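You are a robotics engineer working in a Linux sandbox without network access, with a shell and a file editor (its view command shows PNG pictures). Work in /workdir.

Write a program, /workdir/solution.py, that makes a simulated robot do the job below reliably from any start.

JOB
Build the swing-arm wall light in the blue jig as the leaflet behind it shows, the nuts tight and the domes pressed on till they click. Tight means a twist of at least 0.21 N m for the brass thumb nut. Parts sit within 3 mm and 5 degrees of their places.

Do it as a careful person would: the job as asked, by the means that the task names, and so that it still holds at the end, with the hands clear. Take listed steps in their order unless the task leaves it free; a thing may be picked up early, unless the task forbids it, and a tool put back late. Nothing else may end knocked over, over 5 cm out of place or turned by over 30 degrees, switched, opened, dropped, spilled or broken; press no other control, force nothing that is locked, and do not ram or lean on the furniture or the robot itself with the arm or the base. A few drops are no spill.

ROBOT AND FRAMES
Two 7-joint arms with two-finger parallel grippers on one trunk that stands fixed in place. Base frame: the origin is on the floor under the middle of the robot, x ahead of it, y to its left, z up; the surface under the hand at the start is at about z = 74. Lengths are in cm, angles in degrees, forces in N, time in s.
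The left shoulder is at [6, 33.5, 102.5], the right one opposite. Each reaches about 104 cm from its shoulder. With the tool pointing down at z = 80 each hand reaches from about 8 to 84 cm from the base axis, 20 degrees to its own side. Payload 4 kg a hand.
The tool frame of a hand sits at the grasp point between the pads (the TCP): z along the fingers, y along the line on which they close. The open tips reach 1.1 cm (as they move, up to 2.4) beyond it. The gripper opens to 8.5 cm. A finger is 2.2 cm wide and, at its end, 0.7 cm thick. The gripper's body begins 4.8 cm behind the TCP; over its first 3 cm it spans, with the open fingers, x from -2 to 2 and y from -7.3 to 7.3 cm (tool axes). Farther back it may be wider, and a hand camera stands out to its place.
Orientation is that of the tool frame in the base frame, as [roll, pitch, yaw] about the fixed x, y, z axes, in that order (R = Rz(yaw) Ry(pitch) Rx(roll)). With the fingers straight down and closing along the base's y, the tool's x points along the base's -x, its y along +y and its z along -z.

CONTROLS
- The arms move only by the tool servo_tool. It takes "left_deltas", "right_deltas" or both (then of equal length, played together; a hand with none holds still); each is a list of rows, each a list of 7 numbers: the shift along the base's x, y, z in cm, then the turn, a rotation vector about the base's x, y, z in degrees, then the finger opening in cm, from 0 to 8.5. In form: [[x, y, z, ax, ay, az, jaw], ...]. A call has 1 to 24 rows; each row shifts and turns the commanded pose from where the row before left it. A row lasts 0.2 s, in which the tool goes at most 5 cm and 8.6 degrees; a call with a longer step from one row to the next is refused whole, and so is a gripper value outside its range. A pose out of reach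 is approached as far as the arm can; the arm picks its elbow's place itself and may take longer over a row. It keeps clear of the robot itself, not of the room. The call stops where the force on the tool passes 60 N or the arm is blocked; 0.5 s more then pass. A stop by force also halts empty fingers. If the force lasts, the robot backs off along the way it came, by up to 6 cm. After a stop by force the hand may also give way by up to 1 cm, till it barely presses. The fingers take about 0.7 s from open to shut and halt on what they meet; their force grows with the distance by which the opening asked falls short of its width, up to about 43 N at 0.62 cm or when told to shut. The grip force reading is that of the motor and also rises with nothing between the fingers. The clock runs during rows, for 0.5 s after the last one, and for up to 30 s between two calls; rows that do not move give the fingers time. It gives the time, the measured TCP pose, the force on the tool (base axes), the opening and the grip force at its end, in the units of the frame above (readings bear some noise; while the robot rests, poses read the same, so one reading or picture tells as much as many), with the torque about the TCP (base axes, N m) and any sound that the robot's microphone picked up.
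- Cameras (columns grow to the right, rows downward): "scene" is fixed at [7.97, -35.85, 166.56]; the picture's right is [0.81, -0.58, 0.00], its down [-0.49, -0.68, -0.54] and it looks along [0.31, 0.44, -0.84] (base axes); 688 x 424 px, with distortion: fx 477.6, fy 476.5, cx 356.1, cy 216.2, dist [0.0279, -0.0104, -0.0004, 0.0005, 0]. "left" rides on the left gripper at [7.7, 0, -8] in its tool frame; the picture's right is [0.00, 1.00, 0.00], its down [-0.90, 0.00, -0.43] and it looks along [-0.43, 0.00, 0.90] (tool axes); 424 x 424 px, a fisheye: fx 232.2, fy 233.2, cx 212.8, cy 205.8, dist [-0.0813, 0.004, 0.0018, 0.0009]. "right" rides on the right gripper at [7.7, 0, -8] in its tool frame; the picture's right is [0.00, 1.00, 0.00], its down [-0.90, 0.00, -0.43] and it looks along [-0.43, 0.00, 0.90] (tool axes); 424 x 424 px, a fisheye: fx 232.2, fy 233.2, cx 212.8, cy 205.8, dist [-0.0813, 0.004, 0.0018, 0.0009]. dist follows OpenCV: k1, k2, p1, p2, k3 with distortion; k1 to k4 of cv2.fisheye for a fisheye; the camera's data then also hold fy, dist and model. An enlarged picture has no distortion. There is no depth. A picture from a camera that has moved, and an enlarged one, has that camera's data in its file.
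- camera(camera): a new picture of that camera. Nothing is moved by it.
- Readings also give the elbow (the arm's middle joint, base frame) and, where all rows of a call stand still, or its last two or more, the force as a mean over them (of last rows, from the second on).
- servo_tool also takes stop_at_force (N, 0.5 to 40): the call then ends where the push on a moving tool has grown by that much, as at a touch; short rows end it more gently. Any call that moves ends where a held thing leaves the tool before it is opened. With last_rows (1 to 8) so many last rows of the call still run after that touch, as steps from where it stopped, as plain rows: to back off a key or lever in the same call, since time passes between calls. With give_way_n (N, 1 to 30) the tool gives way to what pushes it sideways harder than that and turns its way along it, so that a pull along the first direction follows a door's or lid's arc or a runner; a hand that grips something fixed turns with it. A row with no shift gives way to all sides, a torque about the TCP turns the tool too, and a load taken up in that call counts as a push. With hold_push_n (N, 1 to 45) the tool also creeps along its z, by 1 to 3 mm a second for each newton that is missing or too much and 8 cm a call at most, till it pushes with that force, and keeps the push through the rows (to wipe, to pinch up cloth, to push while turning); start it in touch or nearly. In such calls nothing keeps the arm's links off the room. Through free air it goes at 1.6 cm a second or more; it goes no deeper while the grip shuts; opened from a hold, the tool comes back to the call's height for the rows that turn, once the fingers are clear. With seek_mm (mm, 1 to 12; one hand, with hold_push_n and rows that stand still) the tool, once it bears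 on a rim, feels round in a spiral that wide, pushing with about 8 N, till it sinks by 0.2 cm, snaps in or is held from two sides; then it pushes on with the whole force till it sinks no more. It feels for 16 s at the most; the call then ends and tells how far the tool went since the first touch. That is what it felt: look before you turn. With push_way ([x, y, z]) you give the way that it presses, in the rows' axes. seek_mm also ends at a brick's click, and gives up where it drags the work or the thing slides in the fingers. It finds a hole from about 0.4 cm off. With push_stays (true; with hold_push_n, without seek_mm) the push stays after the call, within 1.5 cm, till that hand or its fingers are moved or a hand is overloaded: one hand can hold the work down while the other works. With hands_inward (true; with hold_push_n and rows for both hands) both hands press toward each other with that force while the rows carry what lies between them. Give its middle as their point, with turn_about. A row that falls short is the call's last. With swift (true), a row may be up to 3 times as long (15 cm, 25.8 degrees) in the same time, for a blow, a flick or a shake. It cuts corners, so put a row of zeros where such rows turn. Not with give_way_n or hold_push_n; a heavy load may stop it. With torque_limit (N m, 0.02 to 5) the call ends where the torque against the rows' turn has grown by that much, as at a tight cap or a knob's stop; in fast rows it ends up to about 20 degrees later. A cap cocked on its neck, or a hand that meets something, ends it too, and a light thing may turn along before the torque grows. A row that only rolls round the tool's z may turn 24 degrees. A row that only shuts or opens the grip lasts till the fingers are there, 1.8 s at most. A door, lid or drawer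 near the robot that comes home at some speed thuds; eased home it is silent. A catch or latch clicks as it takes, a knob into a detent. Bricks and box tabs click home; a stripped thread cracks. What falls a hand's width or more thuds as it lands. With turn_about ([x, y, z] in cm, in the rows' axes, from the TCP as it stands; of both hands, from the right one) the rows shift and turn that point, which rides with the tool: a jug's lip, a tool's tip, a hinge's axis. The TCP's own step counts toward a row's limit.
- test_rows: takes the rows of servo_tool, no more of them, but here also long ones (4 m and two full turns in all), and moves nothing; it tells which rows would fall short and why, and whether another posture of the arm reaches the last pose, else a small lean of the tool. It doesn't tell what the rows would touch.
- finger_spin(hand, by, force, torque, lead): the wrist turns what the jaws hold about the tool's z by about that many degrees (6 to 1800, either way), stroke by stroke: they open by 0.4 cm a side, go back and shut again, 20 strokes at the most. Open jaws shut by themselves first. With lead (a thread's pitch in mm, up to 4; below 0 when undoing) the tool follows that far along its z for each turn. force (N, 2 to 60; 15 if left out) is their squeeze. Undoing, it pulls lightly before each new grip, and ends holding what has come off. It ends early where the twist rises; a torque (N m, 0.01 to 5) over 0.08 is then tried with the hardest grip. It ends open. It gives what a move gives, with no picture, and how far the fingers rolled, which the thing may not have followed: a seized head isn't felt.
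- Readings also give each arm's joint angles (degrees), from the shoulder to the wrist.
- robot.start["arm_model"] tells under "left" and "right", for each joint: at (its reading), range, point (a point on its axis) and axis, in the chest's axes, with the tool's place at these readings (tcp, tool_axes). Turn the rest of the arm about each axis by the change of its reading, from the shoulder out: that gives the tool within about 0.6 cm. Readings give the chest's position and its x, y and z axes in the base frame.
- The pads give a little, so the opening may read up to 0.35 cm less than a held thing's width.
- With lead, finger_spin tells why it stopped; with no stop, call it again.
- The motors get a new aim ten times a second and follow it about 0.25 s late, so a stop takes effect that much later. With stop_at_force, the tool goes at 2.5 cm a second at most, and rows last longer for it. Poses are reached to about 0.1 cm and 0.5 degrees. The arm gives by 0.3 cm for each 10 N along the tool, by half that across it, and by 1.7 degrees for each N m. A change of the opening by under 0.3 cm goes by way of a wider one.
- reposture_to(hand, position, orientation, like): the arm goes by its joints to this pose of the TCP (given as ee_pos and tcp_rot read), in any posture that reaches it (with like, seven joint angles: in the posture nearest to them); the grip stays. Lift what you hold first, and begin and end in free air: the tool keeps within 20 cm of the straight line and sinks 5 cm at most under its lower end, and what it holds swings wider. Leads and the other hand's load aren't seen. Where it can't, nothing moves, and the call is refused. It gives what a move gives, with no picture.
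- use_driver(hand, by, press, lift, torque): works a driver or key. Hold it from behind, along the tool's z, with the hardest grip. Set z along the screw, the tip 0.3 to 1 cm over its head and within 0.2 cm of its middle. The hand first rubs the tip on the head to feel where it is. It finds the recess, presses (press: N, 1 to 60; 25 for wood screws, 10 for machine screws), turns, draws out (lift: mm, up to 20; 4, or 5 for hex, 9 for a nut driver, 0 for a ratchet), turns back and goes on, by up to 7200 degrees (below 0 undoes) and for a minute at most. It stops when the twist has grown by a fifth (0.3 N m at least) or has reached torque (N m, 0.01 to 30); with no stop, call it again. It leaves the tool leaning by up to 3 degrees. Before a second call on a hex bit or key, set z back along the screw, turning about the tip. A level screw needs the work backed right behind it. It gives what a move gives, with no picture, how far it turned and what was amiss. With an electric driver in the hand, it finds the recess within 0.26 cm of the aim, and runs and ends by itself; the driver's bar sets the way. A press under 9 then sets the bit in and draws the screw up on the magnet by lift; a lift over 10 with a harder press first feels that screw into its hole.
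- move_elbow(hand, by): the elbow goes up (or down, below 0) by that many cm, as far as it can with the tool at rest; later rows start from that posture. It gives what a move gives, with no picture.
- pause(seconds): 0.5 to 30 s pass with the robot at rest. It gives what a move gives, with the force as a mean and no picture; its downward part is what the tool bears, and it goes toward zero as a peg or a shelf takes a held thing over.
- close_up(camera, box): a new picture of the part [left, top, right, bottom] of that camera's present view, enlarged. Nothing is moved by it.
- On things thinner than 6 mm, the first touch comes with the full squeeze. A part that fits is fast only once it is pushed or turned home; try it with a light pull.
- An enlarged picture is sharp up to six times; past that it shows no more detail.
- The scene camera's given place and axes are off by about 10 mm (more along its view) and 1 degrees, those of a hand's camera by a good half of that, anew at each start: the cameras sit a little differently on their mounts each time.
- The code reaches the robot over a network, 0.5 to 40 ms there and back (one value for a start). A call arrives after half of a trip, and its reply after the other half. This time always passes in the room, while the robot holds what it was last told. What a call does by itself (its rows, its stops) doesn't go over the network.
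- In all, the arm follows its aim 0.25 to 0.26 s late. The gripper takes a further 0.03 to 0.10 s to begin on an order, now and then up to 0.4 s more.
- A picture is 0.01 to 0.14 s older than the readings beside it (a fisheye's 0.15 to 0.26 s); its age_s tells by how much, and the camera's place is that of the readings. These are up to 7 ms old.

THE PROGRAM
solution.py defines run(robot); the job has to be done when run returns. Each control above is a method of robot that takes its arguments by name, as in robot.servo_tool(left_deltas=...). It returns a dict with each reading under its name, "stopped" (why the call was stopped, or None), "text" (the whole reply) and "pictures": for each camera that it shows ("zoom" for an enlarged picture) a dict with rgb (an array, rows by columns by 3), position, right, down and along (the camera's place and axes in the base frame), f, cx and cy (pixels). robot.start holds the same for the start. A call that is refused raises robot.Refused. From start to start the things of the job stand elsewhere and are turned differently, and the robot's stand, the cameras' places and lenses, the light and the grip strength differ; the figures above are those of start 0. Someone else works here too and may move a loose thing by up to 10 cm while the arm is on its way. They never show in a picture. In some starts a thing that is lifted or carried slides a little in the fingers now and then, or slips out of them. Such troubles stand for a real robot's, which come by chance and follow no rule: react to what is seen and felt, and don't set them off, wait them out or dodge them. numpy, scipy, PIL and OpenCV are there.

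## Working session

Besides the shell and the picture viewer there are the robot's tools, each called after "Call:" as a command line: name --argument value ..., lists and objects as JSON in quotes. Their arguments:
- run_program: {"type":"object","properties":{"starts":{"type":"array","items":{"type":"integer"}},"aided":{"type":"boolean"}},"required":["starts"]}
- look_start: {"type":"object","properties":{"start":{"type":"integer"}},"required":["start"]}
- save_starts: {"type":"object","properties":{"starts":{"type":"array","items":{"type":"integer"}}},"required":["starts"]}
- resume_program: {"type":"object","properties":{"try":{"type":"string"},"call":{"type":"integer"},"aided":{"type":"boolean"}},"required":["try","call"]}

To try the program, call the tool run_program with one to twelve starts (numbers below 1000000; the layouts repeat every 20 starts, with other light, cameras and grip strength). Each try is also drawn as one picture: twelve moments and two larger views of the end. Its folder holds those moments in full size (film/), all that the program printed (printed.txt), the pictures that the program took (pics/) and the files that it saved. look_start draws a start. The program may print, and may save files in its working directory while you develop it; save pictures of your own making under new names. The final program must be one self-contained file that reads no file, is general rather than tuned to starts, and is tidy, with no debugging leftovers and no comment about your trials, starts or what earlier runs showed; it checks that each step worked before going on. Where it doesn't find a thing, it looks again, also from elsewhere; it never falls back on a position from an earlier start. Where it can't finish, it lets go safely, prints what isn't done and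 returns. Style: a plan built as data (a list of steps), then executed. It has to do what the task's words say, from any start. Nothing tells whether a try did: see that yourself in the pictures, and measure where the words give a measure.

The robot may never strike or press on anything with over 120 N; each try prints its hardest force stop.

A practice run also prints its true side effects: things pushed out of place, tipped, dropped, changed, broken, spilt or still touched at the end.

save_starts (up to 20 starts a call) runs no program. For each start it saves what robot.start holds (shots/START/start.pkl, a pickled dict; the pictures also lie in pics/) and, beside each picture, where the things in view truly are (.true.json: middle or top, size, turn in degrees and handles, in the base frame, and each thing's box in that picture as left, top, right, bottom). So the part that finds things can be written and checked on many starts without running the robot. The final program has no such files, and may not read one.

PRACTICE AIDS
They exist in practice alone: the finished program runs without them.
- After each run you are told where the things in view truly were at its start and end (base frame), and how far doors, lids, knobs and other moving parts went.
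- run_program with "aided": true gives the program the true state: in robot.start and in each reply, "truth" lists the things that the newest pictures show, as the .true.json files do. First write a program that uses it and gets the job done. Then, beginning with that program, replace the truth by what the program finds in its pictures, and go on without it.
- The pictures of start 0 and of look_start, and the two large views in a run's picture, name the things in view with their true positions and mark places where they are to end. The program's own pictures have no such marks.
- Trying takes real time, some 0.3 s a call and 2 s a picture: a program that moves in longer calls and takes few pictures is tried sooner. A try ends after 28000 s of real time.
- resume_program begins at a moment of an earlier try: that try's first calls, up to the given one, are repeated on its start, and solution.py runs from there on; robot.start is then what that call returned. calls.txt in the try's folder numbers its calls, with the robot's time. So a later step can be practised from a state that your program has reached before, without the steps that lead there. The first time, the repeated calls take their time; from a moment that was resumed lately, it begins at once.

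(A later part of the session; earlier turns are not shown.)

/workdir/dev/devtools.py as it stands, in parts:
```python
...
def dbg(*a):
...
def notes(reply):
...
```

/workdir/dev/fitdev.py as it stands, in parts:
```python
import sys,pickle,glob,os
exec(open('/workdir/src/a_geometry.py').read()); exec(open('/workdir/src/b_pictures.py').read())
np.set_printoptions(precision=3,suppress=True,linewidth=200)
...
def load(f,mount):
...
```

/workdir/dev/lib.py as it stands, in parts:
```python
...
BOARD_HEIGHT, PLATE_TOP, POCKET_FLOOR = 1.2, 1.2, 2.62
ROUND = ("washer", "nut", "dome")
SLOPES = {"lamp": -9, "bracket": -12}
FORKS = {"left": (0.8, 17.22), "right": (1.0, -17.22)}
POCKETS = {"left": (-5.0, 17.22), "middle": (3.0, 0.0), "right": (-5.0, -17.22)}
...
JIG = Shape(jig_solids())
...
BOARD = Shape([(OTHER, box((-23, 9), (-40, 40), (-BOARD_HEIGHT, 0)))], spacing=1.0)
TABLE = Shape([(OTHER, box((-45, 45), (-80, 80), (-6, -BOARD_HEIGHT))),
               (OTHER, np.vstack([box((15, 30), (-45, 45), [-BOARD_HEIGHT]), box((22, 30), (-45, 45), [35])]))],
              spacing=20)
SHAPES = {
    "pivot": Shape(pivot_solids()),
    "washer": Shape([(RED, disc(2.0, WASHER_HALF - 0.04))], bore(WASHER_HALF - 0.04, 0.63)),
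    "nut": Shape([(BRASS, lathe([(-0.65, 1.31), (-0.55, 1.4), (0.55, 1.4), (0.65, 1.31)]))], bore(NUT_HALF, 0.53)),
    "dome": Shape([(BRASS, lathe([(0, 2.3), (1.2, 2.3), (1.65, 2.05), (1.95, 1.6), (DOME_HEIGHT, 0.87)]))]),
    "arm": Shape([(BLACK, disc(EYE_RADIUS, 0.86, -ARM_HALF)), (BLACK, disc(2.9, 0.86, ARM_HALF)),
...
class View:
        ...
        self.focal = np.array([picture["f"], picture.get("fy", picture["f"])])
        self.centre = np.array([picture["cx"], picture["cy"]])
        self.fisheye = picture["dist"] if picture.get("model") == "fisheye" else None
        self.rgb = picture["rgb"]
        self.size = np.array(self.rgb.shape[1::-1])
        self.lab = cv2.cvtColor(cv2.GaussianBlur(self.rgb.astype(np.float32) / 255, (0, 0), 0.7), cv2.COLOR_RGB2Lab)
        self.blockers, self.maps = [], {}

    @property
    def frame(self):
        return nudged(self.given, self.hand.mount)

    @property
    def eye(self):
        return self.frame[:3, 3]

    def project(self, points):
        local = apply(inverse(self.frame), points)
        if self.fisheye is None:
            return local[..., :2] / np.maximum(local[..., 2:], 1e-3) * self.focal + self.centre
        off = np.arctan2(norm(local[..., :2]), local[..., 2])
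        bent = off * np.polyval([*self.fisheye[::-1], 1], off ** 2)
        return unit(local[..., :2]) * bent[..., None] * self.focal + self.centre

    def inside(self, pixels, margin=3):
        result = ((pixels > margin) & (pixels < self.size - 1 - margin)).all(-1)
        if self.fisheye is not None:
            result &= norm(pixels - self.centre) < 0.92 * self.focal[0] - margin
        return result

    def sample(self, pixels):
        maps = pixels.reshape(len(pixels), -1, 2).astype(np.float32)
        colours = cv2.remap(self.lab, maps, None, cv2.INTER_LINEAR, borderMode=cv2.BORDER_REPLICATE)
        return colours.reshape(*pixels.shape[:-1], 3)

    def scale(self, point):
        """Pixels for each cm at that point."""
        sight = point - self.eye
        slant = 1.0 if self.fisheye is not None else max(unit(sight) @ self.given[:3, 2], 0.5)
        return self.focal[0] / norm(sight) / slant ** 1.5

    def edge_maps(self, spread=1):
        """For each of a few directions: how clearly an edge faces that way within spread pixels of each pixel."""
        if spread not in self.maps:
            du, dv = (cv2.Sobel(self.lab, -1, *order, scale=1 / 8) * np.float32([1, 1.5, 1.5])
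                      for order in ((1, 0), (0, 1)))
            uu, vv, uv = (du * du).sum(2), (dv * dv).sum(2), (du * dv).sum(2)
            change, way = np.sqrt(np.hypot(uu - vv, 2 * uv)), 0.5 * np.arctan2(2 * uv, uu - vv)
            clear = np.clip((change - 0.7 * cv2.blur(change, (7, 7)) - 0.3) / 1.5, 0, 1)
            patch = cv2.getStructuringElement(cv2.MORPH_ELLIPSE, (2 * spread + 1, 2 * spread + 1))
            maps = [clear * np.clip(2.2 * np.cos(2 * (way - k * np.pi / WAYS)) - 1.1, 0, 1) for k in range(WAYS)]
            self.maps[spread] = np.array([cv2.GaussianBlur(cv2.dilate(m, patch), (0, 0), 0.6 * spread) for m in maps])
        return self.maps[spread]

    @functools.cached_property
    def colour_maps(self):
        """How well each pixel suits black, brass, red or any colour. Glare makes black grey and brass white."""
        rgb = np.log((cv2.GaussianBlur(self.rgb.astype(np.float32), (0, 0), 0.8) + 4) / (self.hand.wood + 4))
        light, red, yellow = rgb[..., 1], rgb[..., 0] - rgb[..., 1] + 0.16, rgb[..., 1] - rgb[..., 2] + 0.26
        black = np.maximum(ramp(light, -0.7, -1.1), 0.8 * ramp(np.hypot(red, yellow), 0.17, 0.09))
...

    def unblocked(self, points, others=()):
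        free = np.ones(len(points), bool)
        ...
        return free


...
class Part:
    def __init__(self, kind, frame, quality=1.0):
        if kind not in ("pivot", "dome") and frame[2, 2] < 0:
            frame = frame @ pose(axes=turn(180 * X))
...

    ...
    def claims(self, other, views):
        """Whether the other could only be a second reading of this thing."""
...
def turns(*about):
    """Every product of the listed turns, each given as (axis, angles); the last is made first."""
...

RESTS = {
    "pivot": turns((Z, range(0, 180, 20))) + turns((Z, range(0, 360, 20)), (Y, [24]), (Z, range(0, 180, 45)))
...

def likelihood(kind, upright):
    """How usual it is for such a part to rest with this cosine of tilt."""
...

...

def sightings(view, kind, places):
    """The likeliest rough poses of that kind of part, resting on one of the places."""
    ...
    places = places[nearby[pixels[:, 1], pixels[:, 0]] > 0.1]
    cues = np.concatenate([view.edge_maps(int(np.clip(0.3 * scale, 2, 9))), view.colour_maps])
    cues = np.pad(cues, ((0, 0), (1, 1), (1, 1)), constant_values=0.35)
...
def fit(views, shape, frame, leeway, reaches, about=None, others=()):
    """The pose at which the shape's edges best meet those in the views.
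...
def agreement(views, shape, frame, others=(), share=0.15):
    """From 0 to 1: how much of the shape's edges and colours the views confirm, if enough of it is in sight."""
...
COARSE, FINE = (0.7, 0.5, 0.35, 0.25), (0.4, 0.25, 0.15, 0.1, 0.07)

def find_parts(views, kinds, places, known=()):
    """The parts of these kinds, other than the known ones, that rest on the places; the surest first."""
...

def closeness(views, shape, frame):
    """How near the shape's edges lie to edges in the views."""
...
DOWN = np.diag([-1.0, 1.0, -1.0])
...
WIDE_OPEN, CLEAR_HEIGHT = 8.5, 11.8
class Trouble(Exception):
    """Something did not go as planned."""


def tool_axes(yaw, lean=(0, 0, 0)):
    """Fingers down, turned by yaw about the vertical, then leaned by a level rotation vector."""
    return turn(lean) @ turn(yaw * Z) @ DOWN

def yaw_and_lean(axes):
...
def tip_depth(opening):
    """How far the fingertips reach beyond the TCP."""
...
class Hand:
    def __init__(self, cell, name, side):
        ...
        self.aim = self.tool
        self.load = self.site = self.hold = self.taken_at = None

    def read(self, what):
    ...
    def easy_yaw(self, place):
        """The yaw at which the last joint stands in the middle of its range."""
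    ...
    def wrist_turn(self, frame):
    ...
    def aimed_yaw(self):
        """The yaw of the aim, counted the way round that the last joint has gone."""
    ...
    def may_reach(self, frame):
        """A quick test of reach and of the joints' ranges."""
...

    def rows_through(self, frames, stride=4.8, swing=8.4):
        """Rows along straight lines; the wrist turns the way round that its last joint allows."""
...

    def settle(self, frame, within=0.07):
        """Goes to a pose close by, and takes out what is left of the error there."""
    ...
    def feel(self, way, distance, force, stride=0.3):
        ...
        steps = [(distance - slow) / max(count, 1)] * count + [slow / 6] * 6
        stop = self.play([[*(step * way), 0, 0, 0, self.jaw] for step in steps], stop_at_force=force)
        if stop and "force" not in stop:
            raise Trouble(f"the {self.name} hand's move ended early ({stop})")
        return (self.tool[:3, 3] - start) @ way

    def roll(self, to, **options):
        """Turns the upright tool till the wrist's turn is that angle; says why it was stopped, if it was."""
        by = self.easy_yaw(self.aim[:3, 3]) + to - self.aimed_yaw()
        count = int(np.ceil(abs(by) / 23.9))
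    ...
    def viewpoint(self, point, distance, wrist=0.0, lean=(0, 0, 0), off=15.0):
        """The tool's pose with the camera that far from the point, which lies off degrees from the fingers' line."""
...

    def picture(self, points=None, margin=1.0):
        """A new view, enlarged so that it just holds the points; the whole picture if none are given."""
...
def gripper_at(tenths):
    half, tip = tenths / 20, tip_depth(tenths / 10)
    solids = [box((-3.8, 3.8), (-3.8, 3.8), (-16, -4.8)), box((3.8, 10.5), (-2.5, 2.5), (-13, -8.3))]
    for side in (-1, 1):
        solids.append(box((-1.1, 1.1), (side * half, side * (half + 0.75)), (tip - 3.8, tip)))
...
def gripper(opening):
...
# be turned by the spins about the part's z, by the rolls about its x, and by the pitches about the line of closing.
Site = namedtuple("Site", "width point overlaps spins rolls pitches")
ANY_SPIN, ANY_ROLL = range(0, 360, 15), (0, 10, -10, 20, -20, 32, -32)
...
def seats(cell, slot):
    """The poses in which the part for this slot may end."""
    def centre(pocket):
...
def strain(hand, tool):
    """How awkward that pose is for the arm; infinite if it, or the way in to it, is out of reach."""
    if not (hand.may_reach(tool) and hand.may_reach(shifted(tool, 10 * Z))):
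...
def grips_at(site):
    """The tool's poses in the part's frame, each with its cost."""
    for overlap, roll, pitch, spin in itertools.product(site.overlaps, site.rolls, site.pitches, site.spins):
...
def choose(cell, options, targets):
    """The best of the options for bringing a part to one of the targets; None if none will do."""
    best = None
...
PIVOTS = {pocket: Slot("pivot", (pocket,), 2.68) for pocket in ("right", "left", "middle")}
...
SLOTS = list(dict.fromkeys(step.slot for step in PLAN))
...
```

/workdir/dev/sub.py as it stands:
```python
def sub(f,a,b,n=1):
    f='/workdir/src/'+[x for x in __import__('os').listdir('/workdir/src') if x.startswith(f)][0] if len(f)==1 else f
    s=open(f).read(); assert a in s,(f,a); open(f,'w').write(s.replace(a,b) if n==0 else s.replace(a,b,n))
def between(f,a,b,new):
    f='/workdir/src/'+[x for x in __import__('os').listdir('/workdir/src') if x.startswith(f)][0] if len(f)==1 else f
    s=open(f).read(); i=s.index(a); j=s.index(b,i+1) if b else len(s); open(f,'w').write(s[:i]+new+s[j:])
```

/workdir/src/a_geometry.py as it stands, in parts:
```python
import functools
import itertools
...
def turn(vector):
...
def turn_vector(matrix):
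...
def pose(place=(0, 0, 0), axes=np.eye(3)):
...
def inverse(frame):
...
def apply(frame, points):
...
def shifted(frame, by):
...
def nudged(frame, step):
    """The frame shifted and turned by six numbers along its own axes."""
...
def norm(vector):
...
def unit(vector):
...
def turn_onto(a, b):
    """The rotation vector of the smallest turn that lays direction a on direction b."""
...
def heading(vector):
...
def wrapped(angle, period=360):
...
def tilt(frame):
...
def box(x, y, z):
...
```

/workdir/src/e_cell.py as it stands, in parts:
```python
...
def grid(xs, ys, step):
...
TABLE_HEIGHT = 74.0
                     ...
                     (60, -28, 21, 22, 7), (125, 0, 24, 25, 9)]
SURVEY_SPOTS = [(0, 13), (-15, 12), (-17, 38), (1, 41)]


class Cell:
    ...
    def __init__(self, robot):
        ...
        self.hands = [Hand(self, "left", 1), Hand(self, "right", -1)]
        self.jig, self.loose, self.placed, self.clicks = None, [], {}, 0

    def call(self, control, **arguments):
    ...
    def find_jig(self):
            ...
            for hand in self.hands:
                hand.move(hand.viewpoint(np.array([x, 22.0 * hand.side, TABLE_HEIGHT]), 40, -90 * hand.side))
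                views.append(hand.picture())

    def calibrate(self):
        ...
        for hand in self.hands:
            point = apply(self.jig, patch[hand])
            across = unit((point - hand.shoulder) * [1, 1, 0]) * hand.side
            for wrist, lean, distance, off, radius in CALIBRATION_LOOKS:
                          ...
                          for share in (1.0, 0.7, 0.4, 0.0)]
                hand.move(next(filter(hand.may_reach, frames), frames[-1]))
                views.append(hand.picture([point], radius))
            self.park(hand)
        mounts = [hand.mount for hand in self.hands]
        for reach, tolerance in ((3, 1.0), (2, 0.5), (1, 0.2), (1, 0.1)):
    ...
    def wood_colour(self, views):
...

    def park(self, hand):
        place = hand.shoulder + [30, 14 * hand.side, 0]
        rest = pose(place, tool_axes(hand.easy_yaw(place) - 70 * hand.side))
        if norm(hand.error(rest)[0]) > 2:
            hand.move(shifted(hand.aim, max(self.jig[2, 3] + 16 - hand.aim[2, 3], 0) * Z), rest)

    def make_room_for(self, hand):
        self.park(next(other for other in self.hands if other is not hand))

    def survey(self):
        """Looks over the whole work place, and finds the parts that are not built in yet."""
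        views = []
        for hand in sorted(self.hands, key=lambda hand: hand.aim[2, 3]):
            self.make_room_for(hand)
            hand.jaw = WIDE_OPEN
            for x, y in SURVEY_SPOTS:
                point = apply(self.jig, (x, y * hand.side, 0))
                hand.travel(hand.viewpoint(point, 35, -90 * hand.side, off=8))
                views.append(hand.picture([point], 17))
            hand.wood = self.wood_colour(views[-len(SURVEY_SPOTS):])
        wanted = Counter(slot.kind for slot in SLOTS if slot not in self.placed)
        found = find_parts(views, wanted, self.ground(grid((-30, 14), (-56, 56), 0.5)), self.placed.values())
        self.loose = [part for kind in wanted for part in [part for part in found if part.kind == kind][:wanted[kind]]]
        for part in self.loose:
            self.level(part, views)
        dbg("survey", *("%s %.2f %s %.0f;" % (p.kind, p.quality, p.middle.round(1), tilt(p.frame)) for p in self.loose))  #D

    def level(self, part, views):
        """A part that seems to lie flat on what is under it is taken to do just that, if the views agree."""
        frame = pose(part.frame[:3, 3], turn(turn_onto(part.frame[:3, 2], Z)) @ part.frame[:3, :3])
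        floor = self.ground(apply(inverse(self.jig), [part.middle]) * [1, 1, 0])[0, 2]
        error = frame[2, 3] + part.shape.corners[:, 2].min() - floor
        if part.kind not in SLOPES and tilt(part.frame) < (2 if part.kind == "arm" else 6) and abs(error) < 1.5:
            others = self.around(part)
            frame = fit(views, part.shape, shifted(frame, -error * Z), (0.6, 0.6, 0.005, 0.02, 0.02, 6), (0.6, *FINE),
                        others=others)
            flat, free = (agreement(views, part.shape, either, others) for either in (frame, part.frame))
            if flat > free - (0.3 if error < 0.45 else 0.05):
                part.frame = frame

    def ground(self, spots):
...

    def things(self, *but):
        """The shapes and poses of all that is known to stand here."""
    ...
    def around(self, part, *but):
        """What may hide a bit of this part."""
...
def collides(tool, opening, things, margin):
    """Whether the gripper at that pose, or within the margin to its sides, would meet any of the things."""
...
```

```bash
cd /workdir; grep -A12 "STEP dome" runs/017_start5/log.txt | cut -c1-170 | head -14; grep -h settled runs/017_*/log.txt | awk '{print $4}' | sort | uniq -c; grep -h "lowered" runs/017_start{5,6,16}/log.txt | cut -d' ' -f6- | sort | awk '{printf "%s %s %s|", $2,$4,$5 $6 $7} END {print ""}'; grep -h "sought" runs/017_start{5,6,16,21}/log.txt | cut -c1-120;  grep -h "held" runs/017_start{5,6,16,21}/log.txt | grep -E "lamp|bracket|arm" | cut -c1-120
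```

```text
[502 812s] STEP dome ('right',) 7.490
[502 812s] PICK dome right [43.52 -9.06 76.27] 1.998 6.600 (0, 0, 0.6) -135.000 [ 0. -0.  0.]
[506 820s]    track 74 dome [43.52 -9.03 76.27] 0.000 -8.126 0.982
[509 822s]    track 75 dome [43.52 -9.03 76.27] 0.000 -9.852 0.973
[511 824s]    settled 1 [ 0.09 -0.03 -0.03] [-0.2   0.11 -0.25]
[513 828s]    gripped dome 4.500 38.400 [ 0.05 -0.03  0.08] [-0.08 -0.06  0.05] [-0.1, 0.1, 0.2]
[517 832s]    held 76 dome moved [-0.08  0.01  0.09] [-0.71 -0.45 -0.86] 0.939
[517 832s]    pivot 76 [-0.02  0.02] 0.272 True 0.968
[522 836s]    settled 2 [ 0.   -0.02 -0.04] [ 0.2   0.07 -0.33]
[523 838s]    short: right [ 0.38 -0.24 -1.08] [-0.02  0.09 -0.26] [26.5, 39.0, -3.4, 86.8, 1.9, 53.8, -0.9] stopped in row 7 (right hand): the force on the tool changed 
[523 838s]    lowered dome left 0.822 [0.   0.02] [-0.5, 0.2, 0.2]
[527 841s]    confirm 77 Slot(kind='dome', pockets=('right',), height=7.49) [-0.04 -0.03  0.25] 8.567 [ 0.11 -0.12 -0.03] 0.429
[527 841s] TROUBLE put on the dome (right) the dome is not seen in its place
     88 0
     79 1
     49 2
arm -0.151 [-0.02-0.07][0.4,|arm 0.021 [-0.060.01][-1.6,|arm 0.076 [-0.1-0.04][0.4,|arm 0.077 [-0.110.]|arm 0.194 [0.050.06][0.6,|arm 0.218 [-0.01-0.01][-0.3,|bracket 0.039 [-0.03-0.05][-0.6,|bracket 0.066 [0.11-0.|bracket 0.094 [0.0.04][0.0,|dome -0.034 [-0.05-0.02][-1.3,|dome -0.040 [-0.03-0.02][-1.0,|dome -0.057 [-0.03-0.03][-1.5,|dome -0.067 [-0.05-0.01][-1.2,|dome -0.109 [-0.020.02][-0.8,|dome 0.044 [-0.040.07][0.5,|dome 0.822 [0.0.02][-0.5,|lamp -0.012 [-0.060.07][-1.0,|lamp 0.028 [0.070.02][1.5,|lamp 0.085 [0.03-0.07]|nut 0.854 [-0.01-0.05][-1.0,|nut 0.869 [0.090.02][-0.9,|nut 0.882 [-0.0.01][0.4,|nut 0.895 [0.060.02][-0.1,|nut 0.896 [-0.01-0.03][1.0,|nut 0.897 [-0.03-0.04][0.4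,|nut 0.900 [0.02-0.06]|nut 0.900 [-0.-0.][-0.3,|nut 0.903 [-0.04-0.02][0.2,|pivot 0.006 [0.05-0.01]|pivot 0.032 [0.0.][0.8,|pivot 0.033 [0.050.]|pivot 0.037 [0.020.01][1.0,|pivot 0.043 [0.030.02][1.2,|pivot 0.050 [0.07-0.03]|pivot 0.078 [0.06-0.06]|pivot 0.130 [0.01-0.03]|pivot 0.133 [0.04-0.09]|washer 0.092 [-0.020.02][0.2,|washer 0.134 [0.0.04][-0.5,|washer 0.161 [-0.020.03][-0.5,|washer 0.209 [-0.04-0.04][-0.4,|washer 0.259 [-0.01-0.07][-0.2,|washer 0.286 [-0.030.08][0.7,|washer 0.298 [0.05-0.01]|washer 0.329 [-0.010.09][-0.7,|washer 3.555 [0.01-0.03]|
[241 333s]    sought [0.02 0.12 0.32] [-0.4, -0.1, 1.6] the left tool went since the first touch: [-0.04, 0.17, -3.2] | 
[142 207s]    held 33 arm moved [ 0.01 -0.    0.11] [ 0.71 -0.74 -0.09] 0.931
[166 240s]    held 37 lamp moved [-0.03 -0.    0.01] [-0.23 -0.32  0.17] 0.905
[259 354s]    held 53 bracket moved [ 0.01  0.02 -0.07] [-0.04 -0.33 -0.29] 0.824
[282 384s]    held 57 arm moved [-0.02 -0.02 -0.1 ] [-0.47 -0.75  0.02] 0.875
[207 315s]    held 54 arm moved [ 0.07 -0.02  0.13] [ 0.05 -0.1   0.12] 0.843
[230 350s]    held 58 lamp moved [ 0.06  0.02 -0.05] [ 0.3  -0.55 -0.03] 0.898
[324 478s]    held 74 bracket moved [0.02 0.03 0.02] [-2.71 -1.49  0.66] 0.815
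[346 508s]    held 78 arm moved [ 0.05 -0.01 -0.23] [-0.03 -1.96  0.05] 0.916
[141 203s]    held 33 arm moved [-0.04 -0.01 -0.06] [-0.04 -0.71 -0.03] 0.903
[166 236s]    held 37 lamp moved [-0.01  0.02 -0.02] [-0.52 -1.16  0.05] 0.796
[260 353s]    held 53 bracket moved [ 0.05  0.01 -0.13] [ 0.28 -0.24 -0.24] 0.915
[284 383s]    held 57 arm moved [ 0.   -0.   -0.08] [-0.46 -0.91 -0.07] 0.915
[226 328s]    held 60 arm moved [-0.05 -0.04  0.09] [ 0.35  0.46 -0.2 ] 0.879
[253 366s]    held 64 lamp moved [ 0.05 -0.   -0.03] [-0.13  0.85 -0.44] 0.870
```

```bash
cd /workdir; cp -r src /tmp/src_017; cat > /tmp/e.py <<'E'
exec(open('/workdir/dev/sub.py').read())
sub('/workdir/src/a_geometry.py','import functools','import contextlib\nimport functools')
# ---- hand
sub('d','''    """Something did not go as planned."""
''','''    """Something did not go as planned."""


class OutOfReach(Trouble):
    """The arm came to the end of a joint's range, or too near to the robot itself."""
''')
between('d','    def rows_through(self','    def settle(self','''    @property
    def twisted(self):
        """Whether the shoulder stands the other way round, where its first joint soon comes to its end."""
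        first, second = self.read("joint angles")[:2]
        return abs(first) > 90 or second < -15

    def poses_through(self, frames, stride, swing=8.4):
        """Poses along straight lines from the aim; the wrist turns the way round that its last joint allows."""
        poses, yaw, lean = [self.aim], self.aimed_yaw(), yaw_and_lean(self.aim[:3, :3])[1]
        for frame in frames:
            new_yaw, new_lean = yaw_and_lean(frame[:3, :3])
            here, easy = poses[-1][:3, 3], self.easy_yaw(frame[:3, 3])
            new_yaw = yaw + wrapped(new_yaw - yaw)
            if abs(new_yaw - easy) > (180 if abs(new_yaw - yaw) > 20 else 200):
                new_yaw = easy + wrapped(new_yaw - easy)
            shift, spin, bend = frame[:3, 3] - here, new_yaw - yaw, new_lean - lean
            count = int(np.ceil(max(norm(shift) / stride, (abs(spin) + norm(bend)) / swing) - 1e-6))
            poses += [pose(here + k * shift, tool_axes(yaw + k * spin, lean + k * bend))
                      for k in np.linspace(0, 1, count + 1)[1:]]
            yaw, lean = new_yaw, new_lean
        return poses

    def rows_through(self, frames, stride, swing=8.4):
        poses = self.poses_through(frames, stride, swing)
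        return [np.r_[b[:3, 3] - a[:3, 3], turn_vector(b[:3, :3] @ a[:3, :3].T), self.jaw].tolist()
                for a, b in zip(poses, poses[1:])]

    def can_go(self, *frames):
        rows = self.rows_through(frames, 50, 60)[:24]
        with contextlib.suppress(Trouble):
            return "fall short" not in self.cell.call("test_rows", **{f"{self.name}_deltas": rows})["text"]
        return False

    def play(self, rows, **options):
        """Runs the rows; tells whether the force or torque that the options name ended them."""
        for first in range(0, len(rows), 24):
            batch = rows[first:first + 24]
            stop = self.cell.call("servo_tool", **{f"{self.name}_deltas": batch}, **options)["stopped"]
            for row in batch:
                self.aim = pose(self.aim[:3, 3] + row[:3], turn(row[3:6]) @ self.aim[:3, :3])
            shift, swing = self.error(self.aim)
            short = norm(shift) > 1.5 or norm(swing) > 4
            if stop or short:
                self.aim = self.tool
                dbg("   short:", self.name, shift, swing, self.read("joint angles"), notes(self.cell.reading)[:150])  #D
            if self.load is not None and (self.read("opening") < 0.3 or "left the tool" in str(stop)):
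                kind, self.load = self.load.kind, None
                raise Trouble(f"the {kind} has slipped out of the fingers")
            if stop and not options:
                raise Trouble(stop)
            if stop or (short and "torque_limit" in options):
                return True
            if short:
                raise OutOfReach(f"the {self.name} hand fell short")
        return False

    def error(self, frame):
        tool = self.tool
        return frame[:3, 3] - tool[:3, 3], turn_vector(frame[:3, :3] @ tool[:3, :3].T)

    def move(self, *frames, stride=4.8):
        self.play(self.rows_through(frames, stride))

    def travel(self, goal):
        """Up, across and down: the empty hand goes over all parts, a load just clears what stands on its way."""
        shift, swing = self.error(goal)
        if self.load is None and norm(shift[:2]) < 1.5 and norm(swing) < 8:
            return self.move(goal)
        poses = np.array(self.poses_through([goal], 4.2 if self.load is None else 2.5))
        heights, count = poses[:, 2, 3].copy(), np.arange(len(poses))
        if self.load is None:
            lowest = np.array([apply(frame, gripper(self.jaw).corners)[:, 2].min() for frame in poses])
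            needed = heights + np.maximum(self.cell.jig[2, 3] + CLEAR_HEIGHT - lowest, 0)
        else:
            body = np.vstack([gripper(self.read("opening")).points, apply(self.hold, self.load.shape.points)])
            points = np.array([apply(frame, body) for frame in poses])
            needed = heights + (self.cell.skyline(points) - points[..., 2]).max(1) + 1.5 + self.load.shape.radius / 4
            needed[[0, -1]] = np.maximum(needed, heights)[[0, -1]]
        poses[:, 2, 3] = (needed - 2.0 * np.abs(count - count[:, None])).max(1)
        return self.move(*poses, goal, stride=4.8 if self.load is None else 3.5)

    def unwind(self, frame):
        """Goes to that pose by the joints, into the usual posture with the elbow up."""
        like = [-self.side * heading(frame[:3, 3] - self.shoulder), 20, 0, 90, 0, 70, -self.side * self.wrist_turn(frame)]
        angles = Rotation.from_matrix(frame[:3, :3]).as_euler("xyz", degrees=True)
        self.cell.call("reposture_to", hand=self.name, position=frame[:3, 3].tolist(), orientation=angles.tolist(),
                       like=[float(angle) for angle in like])
        self.aim = self.tool

''')
sub('d','''        stop = self.play([[*(step * way), 0, 0, 0, self.jaw] for step in steps], stop_at_force=force)
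        if stop and "force" not in stop:
            raise Trouble(f"the {self.name} hand's move ended early ({stop})")
''','''        self.play([[*(step * way), 0, 0, 0, self.jaw] for step in steps], stop_at_force=force)
''')
sub('d','says why it was stopped, if it was."""\n        by','tells whether a torque stopped it."""\n        by')
sub('d','''    def picture(self, points''','''    def look_from(self, frame, points=None, margin=1.0):
        """A view from that pose, or from as near to it as the arm comes."""
        self.jaw = WIDE_OPEN
        with contextlib.suppress(OutOfReach):
            self.travel(frame)
        return self.picture(points, margin)

    def picture(self, points''')
sub('d','''    solids = [box((-3.8, 3.8), (-3.8, 3.8), (-16, -4.8)), box((3.8, 10.5), (-2.5, 2.5), (-13, -8.3))]
''','''    solids = [box((-2, 2), (-3.8, 3.8), (-7.8, -4.8)), box((-3.8, 3.8), (-3.8, 3.8), (-16, -7.8)),
              box((-4.6, 4.6), (-4.6, 4.6), (-35, -16)), box((3.8, 10.5), (-2.5, 2.5), (-13, -8.3))]
''')
sub('d','self.load = self.site = self.hold = self.taken_at = None','self.load = self.site = self.hold = None')
# ---- pictures
sub('b','''    def unblocked(self''','''    def unexplained(self, colour, things):
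        """How well each pixel suits that colour, leaving out where these things show it."""
        result = self.colour_maps[colour].copy()
        for shape, frame in things:
            for solid in itertools.compress(shape.solids, np.equal(shape.colours, colour)):
                outline = cv2.convexHull(np.clip(self.project(apply(frame, solid)), -2000, 2000).astype(np.int32))
                cv2.polylines(cv2.fillConvexPoly(result, outline, 0), [outline], True, 0, 3)
        return result

    def unblocked(self''')
# ---- finder
sub('c','''and frame[2, 2] < 0:''','''and frame[2, 2] < -0.15:''')
between('c','RESTS = {','def likelihood','''# How the parts lie as a rule, and how else they may lie after a fall.
USUAL_RESTS = {
    "pivot": turns((Z, range(0, 180, 20))) + turns((Z, range(0, 360, 20)), (Y, [24]), (Z, range(0, 180, 45)))
    + turns((Z, range(0, 360, 15)), (Y, [105]), (Z, [0, 90])),
    "washer": turns((Y, [0])) + turns((Z, range(0, 360, 45)), (Y, [25])),
    "nut": turns((Y, [0])) + turns((Z, range(0, 360, 45)), (Y, [30])) + turns((Z, range(0, 180, 20)), (Y, [90])),
    "dome": turns((Y, [0, 180])) + turns((Z, range(0, 360, 45)), (Y, [22])),
    "arm": turns((Z, range(0, 360, 5))),
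    **{kind: turns((Z, range(0, 360, 10)), (Y, [slope]), (X, [0, 45, -45])) for kind, slope in SLOPES.items()},
}
ODD_RESTS = {
    "pivot": turns((Z, range(0, 360, 15)), (Y, range(0, 121, 20)), (Z, [0, 90])),
    **dict.fromkeys(("washer", "nut"), turns((Y, [0])) + turns((Z, range(0, 360, 30)), (Y, range(15, 91, 15)))),
    "dome": turns((Y, [0, 180])) + turns((Z, range(0, 360, 30)), (Y, range(20, 180, 20))),
    "arm": turns((Z, range(0, 360, 5)), (Y, [-18, -6, 6, 18]), (X, [-25, 0, 25])),
    **dict.fromkeys(SLOPES, turns((Z, range(0, 360, 10)), (Y, range(-50, 51, 20)), (X, [0, 70]))
                    + turns((Z, range(0, 180, 20)), (Y, [90]))),
}


''')
between('c','def sightings(','    cues = np.conc','''def sightings(view, kind, rests, places, known):
    """The likeliest rough poses of that kind of part, resting in one of these ways on one of the places."""
    shape, rests = SHAPES[kind], np.array(rests)
    offsets = -rests @ shape.middle
    offsets[:, 2] = -(rests @ shape.corners.T)[:, 2].min(1)
    pixels = view.project(places + Z)
    places, pixels = places[view.inside(pixels)], pixels[view.inside(pixels)].round().astype(int)
    if not len(places):
        return []
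    scale = view.scale(places.mean(0))
    width = int(2 * min(shape.radius, 4) * scale)
    nearby = cv2.blur(view.unexplained(shape.colours[0], known), (width, width))
    places = places[nearby[pixels[:, 1], pixels[:, 0]] > 0.1]
    places = places[view.unblocked(places)]
''')
between('c','def find_parts(','def closeness','''def fit_part(views, part, leeway, reaches, others):
    """The best fit of a loose part. Only its eye tells how a lamp or a bracket is rolled, so each roll is tried."""
    rolls = (0, 30, -30, 60, -60, 90) if part.kind in SLOPES else (0,)
    frames = [fit(views, part.shape, nudged(part.frame, [0, 0, 0, roll, 0, 0]), leeway, reaches, others=others)
              for roll in rolls]
    return max(frames, key=lambda frame: agreement(views, part.shape, frame, others)) if rolls[1:] else frames[0]


def find_parts(views, rests, layers, known):
    """Readings of parts, other than the known ones, that lie on one of the layers; the first layer is the ground."""
    ground, others = cKDTree(layers[0][:, :2]), [(part.shape, part.frame) for part in known]

    def sunk(shape, frame):
        points = apply(frame, shape.inner[::4])
        return max(np.percentile(layers[0][ground.query(points[:, :2])[1], 2] - points[:, 2], 90), 0)

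    rough = [(part, view) for view, kind, places in itertools.product(views, rests, layers)
             for part in sightings(view, kind, rests[kind], places, others)]
    fitted = []
    for part, view in sorted(rough, key=lambda entry: -entry[0].quality)[:250]:
        if any(done.quality > 0.75 and done.claims(part, [view]) for done in [*known, *fitted]):
            continue
        lean = 2 if part.kind in ROUND and abs(part.frame[2, 2]) > 0.99 else 12
        leeway = (1.5, 1.5, 0.8, lean, lean, 15)
        frame = fit([view], part.shape, part.frame, leeway, COARSE, others=others)
        if agreement([view], part.shape, frame, others, 0.5) < 0.35:
            continue
        sight = unit(part.middle - view.eye)
        part.frame = max((shifted(frame, depth * sight) for depth in np.arange(-1.5, 1.6, 0.5)),
                         key=lambda frame: closeness(views, part.shape, frame) - 3 * sunk(part.shape, frame))
        frame = fit_part(views, part, leeway, (0.5, *FINE), others)
        quality = agreement(views, part.shape, frame, others, 0.5) * likelihood(part.kind, frame[2, 2])
        fitted.append(Part(part.kind, frame, quality))
    return fitted


def distinct(readings, views, known):
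    """The best reading of each thing; the surest first."""
    kept = []
    for part in sorted(readings, key=lambda part: -part.quality):
        if part.quality > 0.4 and not any(other.claims(part, views) for other in [*known, *kept]):
            kept.append(part)
    return kept


''')
# ---- cell
sub('e','''SURVEY_SPOTS = [(0, 13), (-15, 12), (-17, 38), (1, 41)]
''','''# the wrist's turn, the spots that the left hand looks at, and the area searched (x, y in the jig's frame)
SURVEYS = [(-90, [(0, 13), (-15, 12), (-17, 38), (1, 41)], ((-30, 14), (-56, 56))),
           (10, [(-3, 24), (2, 4), (-22, 4), (-24, 28), (-22, 54), (2, 54)], ((-34, 24), (-72, 72)))]
SURE = 0.6
''')
sub('e','''self.jig, self.loose, self.placed, self.clicks = None, [], {}, 0''','''self.jig, self.loose, self.placed, self.setbacks, self.clicks = None, [], {}, [], 0''')
sub('e','''                hand.move(hand.viewpoint(np.array([x, 22.0 * hand.side, TABLE_HEIGHT]), 40, -90 * hand.side))
                views.append(hand.picture())
''','''                point = np.array([x, 22.0 * hand.side, TABLE_HEIGHT])
                views.append(hand.look_from(hand.viewpoint(point, 40, -90 * hand.side)))
''')
sub('e','''            point = apply(self.jig, patch[hand])
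''','''            self.make_room_for(hand)
            point = apply(self.jig, patch[hand])
''')
sub('e','''                hand.move(next(filter(hand.may_reach, frames), frames[-1]))
                views.append(hand.picture([point], radius))
            self.park(hand)
''','''                views.append(hand.look_from(next(filter(hand.may_reach, frames), frames[-1]), [point], radius))
''')
between('e','    def park(self','    def level(self','''    def park(self, hand):
        place = hand.shoulder + [38, 14 * hand.side, 0]
        rest = pose(place, tool_axes(hand.easy_yaw(place) - 70 * hand.side))
        if hand.twisted or (norm(hand.error(rest)[0]) > 2 and not hand.can_go(rest)):
            with contextlib.suppress(OutOfReach):
                hand.move(shifted(hand.aim, max(place[2] - hand.aim[2, 3], 0) * Z))
            with contextlib.suppress(Trouble):
                hand.unwind(rest)
        if norm(hand.error(rest)[0]) > 2:
            with contextlib.suppress(OutOfReach):
                hand.travel(rest)

    def make_room_for(self, hand):
        """Takes the other hand out of the way, and this one out of an awkward posture."""
        self.park(next(other for other in self.hands if other is not hand))
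        if hand.twisted:
            self.park(hand)

    def look_over(self, wrist, spots):
        views = []
        for hand in sorted(self.hands, key=lambda hand: hand.aim[2, 3]):
            self.make_room_for(hand)
            for x, y in spots:
                point = apply(self.jig, (x, y * hand.side, 0))
                views.append(hand.look_from(hand.viewpoint(point, 35, wrist * hand.side, off=8), [point], 17))
            hand.wood = self.wood_colour(views[-len(spots):])
        return views

    def survey(self):
        """Finds the parts that are not built in yet; for missing ones it tries odd poses, then looks from elsewhere."""
        wanted = missing = Counter(slot.kind for slot in SLOTS if slot not in self.placed)
        views, found, sure = [], [], []
        for (wrist, spots, area), rests in itertools.product(SURVEYS, (USUAL_RESTS, ODD_RESTS)):
            if not missing:
                break
            layers = [self.ground(grid(*area, 0.5))]
            if rests is USUAL_RESTS:
                views += self.look_over(wrist, spots)
            else:
                layers += [apply(self.jig, grid((-12, 12), (-24, 24), 0.5) + height * Z) for height in (3, 5, 7)]
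            built = [part for part in self.placed.values() if part.kind != "nut"
                     or agreement(views, part.shape, part.frame, self.around(part)) > 0.35]
            found += find_parts(views, {kind: rests[kind] for kind in missing}, layers, built + sure)
            found = distinct(found, views, built)
            sure = [part for part in found if part.quality > SURE]
            missing = wanted - Counter(part.kind for part in sure)
            dbg("   missing", dict(missing), "%.0f" % _time.process_time())  #D
        self.loose = [part for kind in wanted for part in [part for part in found if part.kind == kind][:wanted[kind]]]
        for part in self.loose:
            self.level(part, views)
        dbg("survey", *("%s %.2f %s %.0f;" % (p.kind, p.quality, p.middle.round(1), tilt(p.frame)) for p in self.loose))  #D
        check_survey(self)  #D

''')
sub('e','''    def things(self''','''    def skyline(self, points):
        """The height of the highest known thing within a few cm of each point."""
        def cells(places):
            index = np.clip(np.round(2 * (places - self.jig[:3, 3])) + 200, 0, 399).astype(int)
            return index[..., 0], index[..., 1]
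        tops = np.vstack([apply(frame, shape.points) for shape, frame in self.things() if shape is not TABLE])
        field = np.full((400, 400), self.jig[2, 3] + PLATE_TOP)
        np.maximum.at(field, cells(tops), tops[:, 2])
        return cv2.dilate(field, cv2.getStructuringElement(cv2.MORPH_ELLIPSE, (11, 11)))[cells(points)]

    def over_jig(self, points):
        return JIG.gap(apply(inverse(self.jig), points) * [1, 1, 0] + 0.5 * Z).min() < 0

    def things(self''')
E
python3 /tmp/e.py
cat > src/f_grips.py <<'E'


# ---------------------------------------------------------------- choosing a part, a hand and a grip

# The fingers close on `width` at `point` of the part, and their tips go past it by one of the overlaps. The tool may
# be turned by the spins about the part's z, by the rolls about its x, and by the pitches about the line of closing.
Site = namedtuple("Site", "width point overlaps spins rolls pitches")
ANY_SPIN, SOME_ROLL = range(0, 360, 15), (0, 10, -10, 20, -20, 32, -32)
SITES = {
    "pivot": Site(1.0, (0, 0, 4.6), (1.3,), ANY_SPIN, (0,), (0, 12, -12, 24, -24)),
    "washer": Site(4.0, (0, 0, 0), (0.4, 0.09), ANY_SPIN, (0,), (0,)),
    "nut": Site(2.8, (0, 0, 0), (0.35,), ANY_SPIN, (0,), (0,)),
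    "dome": Site(4.6, (0, 0, 0.6), (0.38,), ANY_SPIN, (0,), (0,)),
    "arm": Site(3.6, (1.5, 0, 0), (0.65,), (0, 180), (0,), (0,)),
    "lamp": Site(2.78, (4.15, 0, 0), (0.8, 0.4), (0, 180), SOME_ROLL, (0, 8, -8)),
    "bracket": Site(1.18, (3.85, 0, 0), (0.7, 0.35), (0, 180), SOME_ROLL, (0, 8, -8)),
}
# These will do to set a part down on a free spot, the right way up, but not to build it in.
EYE_SITES = [Site(4.6, (0, 0, 0), (0.6,), range(0, 360, 30), (0,), range(-75, 76, 15)),
             Site(1.72, (0, 0, 0), (0.6,), (0, 180), (90, -90), range(-90, 91, 15))]
ROUGH_SITES = {
    "pivot": [Site(1.0, (0, 0, 3.6), (0.8, 0.35), ANY_SPIN, (0,), range(-105, 106, 15))],
    "washer": [SITES["washer"]._replace(pitches=range(-90, 91, 15))],
    "nut": [SITES["nut"]._replace(overlaps=(0.6, 0.2), pitches=range(-90, 91, 15)),
            Site(1.3, (0, 0, 0), (0.7,), range(0, 360, 180), (90, -90), range(0, 360, 15))],
    "dome": [SITES["dome"]._replace(overlaps=(0.7, 0.35), pitches=range(-180, 180, 10))],
    "arm": [SITES["arm"]._replace(point=(x, 0, 0), pitches=(0, 15, -15)) for x in (1.5, -1.0, 4.0, -3.5)],
    **{kind: [*(SITES[kind]._replace(point=(x, 0, 0), rolls=range(-120, 121, 12), pitches=(0, 20, -20))
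                for x in places), *EYE_SITES]
       for kind, places in (("lamp", (4.15, 5.3, 6.4)), ("bracket", (3.85, 5.0, 6.0)))},
}
# A part that is let go at up to this tilt falls back into its usual rest.
SELF_RIGHTING = 42
Choice = namedtuple("Choice", "cost part hand site grip opening target", defaults=(None, None))


def seats(cell, slot):
    """The poses in which the part for this slot may end."""
    def centre(pocket):
        pivot = cell.placed.get(PIVOTS[pocket])
        place = apply(cell.jig, (*POCKETS[pocket], slot.height))
        return place if pivot is None or slot.kind == "pivot" else np.r_[pivot.frame[:2, 3], place[2]]

    ends = [centre(pocket) for pocket in slot.pockets]
    if slot.kind == "arm":
        yaws = [heading(ends[1] - ends[0])]
    elif slot.kind in SLOPES:
        yaws = [heading(apply(cell.jig, (*FORKS[slot.pockets[0]], 0)) - ends[0])]
    else:
        yaws = heading(cell.jig[:3, 0]) + np.arange(0, 360, 180 if slot.kind == "pivot" else 15)
    return [pose(np.mean(ends, axis=0), turn(yaw * Z)) for yaw in yaws]


def lean_of(tool):
    return 180 - tilt(tool)


def strain(hand, tool):
    """How awkward that pose is for the arm; infinite if it, or the way in to it, is out of reach."""
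    if tool[2, 2] > -0.05 or not (hand.may_reach(tool) and hand.may_reach(shifted(tool, 10 * Z))):
        return np.inf
    stretch = norm(tool[:3, 3] - 30.95 * tool[:3, 2] - hand.shoulder)
    return (hand.wrist_turn(tool) / 135) ** 4 + (lean_of(tool) / 30) ** 2 + (stretch / 66) ** 8 + (28 / stretch) ** 8


@functools.lru_cache(maxsize=None)
def grips_at(site):
    """The tool's poses in the part's frame, each with its cost."""
    grips = []
    for overlap, roll, pitch, spin in itertools.product(site.overlaps, site.rolls, site.pitches, site.spins):
        axes = turn(roll * X) @ turn(spin * Z) @ DOWN @ turn(pitch * Y)
        grips.append((pose(site.point - (tip_depth(site.width) - overlap) * axes[:, 2], axes),
                      abs(pitch) / 30 + abs(roll) / 100 + 2 * site.overlaps.index(overlap)))
    return grips


def ways_to_grip(cell, parts, sites):
    """All choices within the arms' reach. The earlier sites cost less; so do grips unlike those that have failed."""
    options = []
    for (rank, site), hand, part in itertools.product(enumerate(sites), cell.hands, parts):
        for grip, cost in grips_at(site):
            tool = part.frame @ grip
            cost += strain(hand, tool) + rank / 2 + 4 * max(0.7 - part.quality, 0)
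            cost += sum(penalty for other, failed, penalty in cell.setbacks if other is hand
                        and norm(tool[:3, 3] - failed[:3, 3]) < 2 and np.trace(tool[:3, :3] @ failed[:3, :3].T) > 2.87)
            if np.isfinite(cost):
                options.append(Choice(cost, part, hand, site, grip))
    return options


def with_opening(cell, option):
    """The option with the widest useful opening at which the fingers can come in and close; None if they cannot."""
    tool, width, things = option.part.frame @ option.grip, option.site.width, cell.things(option.part)
    if collides(option.grip, width + 0.9, [(option.part.shape, pose())], 0):
        return None
    for margin, extra in ((0.4, 0.0), (0.1, 1.5)):
        if not (collides(tool, width, things, margin) or collides(tool @ pose(-10 * Z), WIDE_OPEN, things, margin)):
            for room in (2.0, 1.4, 0.9):
                if not any(collides(tool @ pose(-back * Z), width + room, things, margin) for back in (0, 1.5, 4)):
                    return option._replace(cost=option.cost + extra + 2.0 - room, opening=width + room)
    return None


def cramped(tool, width, things):
    """Whether the fingers would have no room to let go there and draw back."""
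    return any(collides(shifted(tool, 0.35 * Z) @ pose(-back * Z), width + 0.8, things, 0.05) for back in (0, 5))


def choose(cell, options, targets):
    """The best of the options for bringing a part to one of the targets; None if none will do."""
    best = None
    options = [option._replace(cost=option.cost + norm(option.part.middle - targets[0][:3, 3]) / 6)
               for option in options]
    for option in sorted(options, key=lambda option: option.cost):
        limit, things = np.inf if best is None else best.cost, cell.things(option.part)
        if option.cost >= limit:
            break
        ends = sorted(((strain(option.hand, target @ option.grip), target) for target in targets), key=lambda end: end[0])
        if option.cost + ends[0][0] < limit and (option := with_opening(cell, option)):
            best = next((option._replace(cost=option.cost + cost, target=target) for cost, target in ends
                         if option.cost + cost < limit and not cramped(target @ option.grip, option.site.width, things)),
                        best)
    return best


def in_reach(cell, choice):
    """Asks the robot whether the arm can go the whole way; if not, that grip is not considered again."""
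    start, end = choice.part.frame @ choice.grip, choice.target @ choice.grip
    cell.make_room_for(choice.hand)
    if choice.hand.can_go(start @ pose(-10 * Z), start, shifted(start, 5 * Z), shifted(end, 9 * Z), end):
        return True
    dbg("   out of reach", choice.hand.name, start[:3, 3], cell.last_text[:200])  #D
    cell.setbacks.append((choice.hand, start, np.inf))
    return False


def free_rests(cell, part, on_plate):
    """Poses in which the part would rest by itself on the board, or also on the jig's plate; roomy, near ones first."""
    spots, rests = grid((-19, 7), (-36, 37), 2.0), []
    for yaw in range(0, 360, 30):
        axes = turn(yaw * Z) @ turn(SLOPES.get(part.kind, 0) * Y)
        corners = (part.shape.corners - part.shape.middle) @ axes.T
        outline = corners[ConvexHull(corners[:, :2]).vertices[::3]] * [1, 1, 0]
        offsets = np.vstack([outline * share for share in (1.15, 0.7, 0.35)])
        places = cell.ground((spots[:, None] + offsets).reshape(-1, 3)).reshape(len(spots), -1, 3)
        level = (np.ptp(places[..., 2], axis=1) < 0.01) & (on_plate | (places[:, 0, 2] < cell.jig[2, 3] + 0.5))
        things = [(shape, frame) for shape, frame in cell.things(part) if shape not in (BOARD, TABLE)]
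        gaps = np.min([shape.gap(apply(inverse(frame), places[level].reshape(-1, 3) + height * Z))
                       for shape, frame in things for height in (1.3, 3.5, 5.5)], axis=0).reshape(level.sum(), -1)
        rests += [(norm(place - part.middle) / 8 - min(gap, 4),
                   pose(place - corners[:, 2].min() * Z, cell.jig[:3, :3] @ axes) @ pose(-part.shape.middle))
                  for place, gap in zip(cell.ground(spots[level]), gaps.min(1)) if gap > 1.2]
    return [rest for _, rest in sorted(rests, key=lambda entry: entry[0])]


def set_down_at(cell, option, rest, most_tilt):
    """The option with a target over that rest, tilted if that spares the tool some lean; None if it cannot be done."""
    shape, middle = option.part.shape, pose(apply(rest, option.part.shape.middle))
    upright = turn_onto((rest @ option.grip)[:3, 2], -Z)
    target = middle @ pose(axes=turn(np.clip(norm(upright) - 20, 0, most_tilt) * unit(upright))) @ inverse(middle) @ rest
    lowest = min(apply(target, shape.corners)[:, 2].min(),
                 apply(target @ option.grip, gripper(option.site.width + 1.1).corners)[:, 2].min() - 0.1)
    target = shifted(target, (apply(rest, shape.corners)[:, 2].min() - lowest) * Z)
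    tool = target @ option.grip
    if strain(option.hand, tool) < 3 + (lean_of(tool) / 30) ** 2:
        if not cramped(tool, option.site.width + 0.6, cell.things(option.part)):
            return option._replace(target=target)
    return None


def relays(cell, part, targets, on_plate):
    """Ways to move the part to a free spot: first those that right it for the way to a target, then any other."""
    def lean_left(option):
        return max(lean_of(option.grip) - SELF_RIGHTING, 0)

    options = [option._replace(cost=option.cost + (lean_left(option) / 30) ** 2)
               for option in ways_to_grip(cell, [part], ROUGH_SITES[part.kind])]
    rests = free_rests(cell, part, on_plate)[:300]
    for most_tilt in (SELF_RIGHTING, 180):
        ranked = sorted((option for option in options if most_tilt == 180 or lean_left(option) < 86),
                        key=lambda option: option.cost if most_tilt < 180 else lean_of(part.frame @ option.grip))
        free = sorted(itertools.islice(filter(None, (with_opening(cell, option) for option in ranked)), 12),
                      key=lambda option: option.cost)
        for rest in rests if free else []:
            choice = next(filter(None, (set_down_at(cell, option, rest, most_tilt) for option in free)), None)
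            if choice and choose(cell, ways_to_grip(cell, [Part(part.kind, rest)], [SITES[part.kind]]), targets):
                yield choice
E
```

```text
(no output)
```

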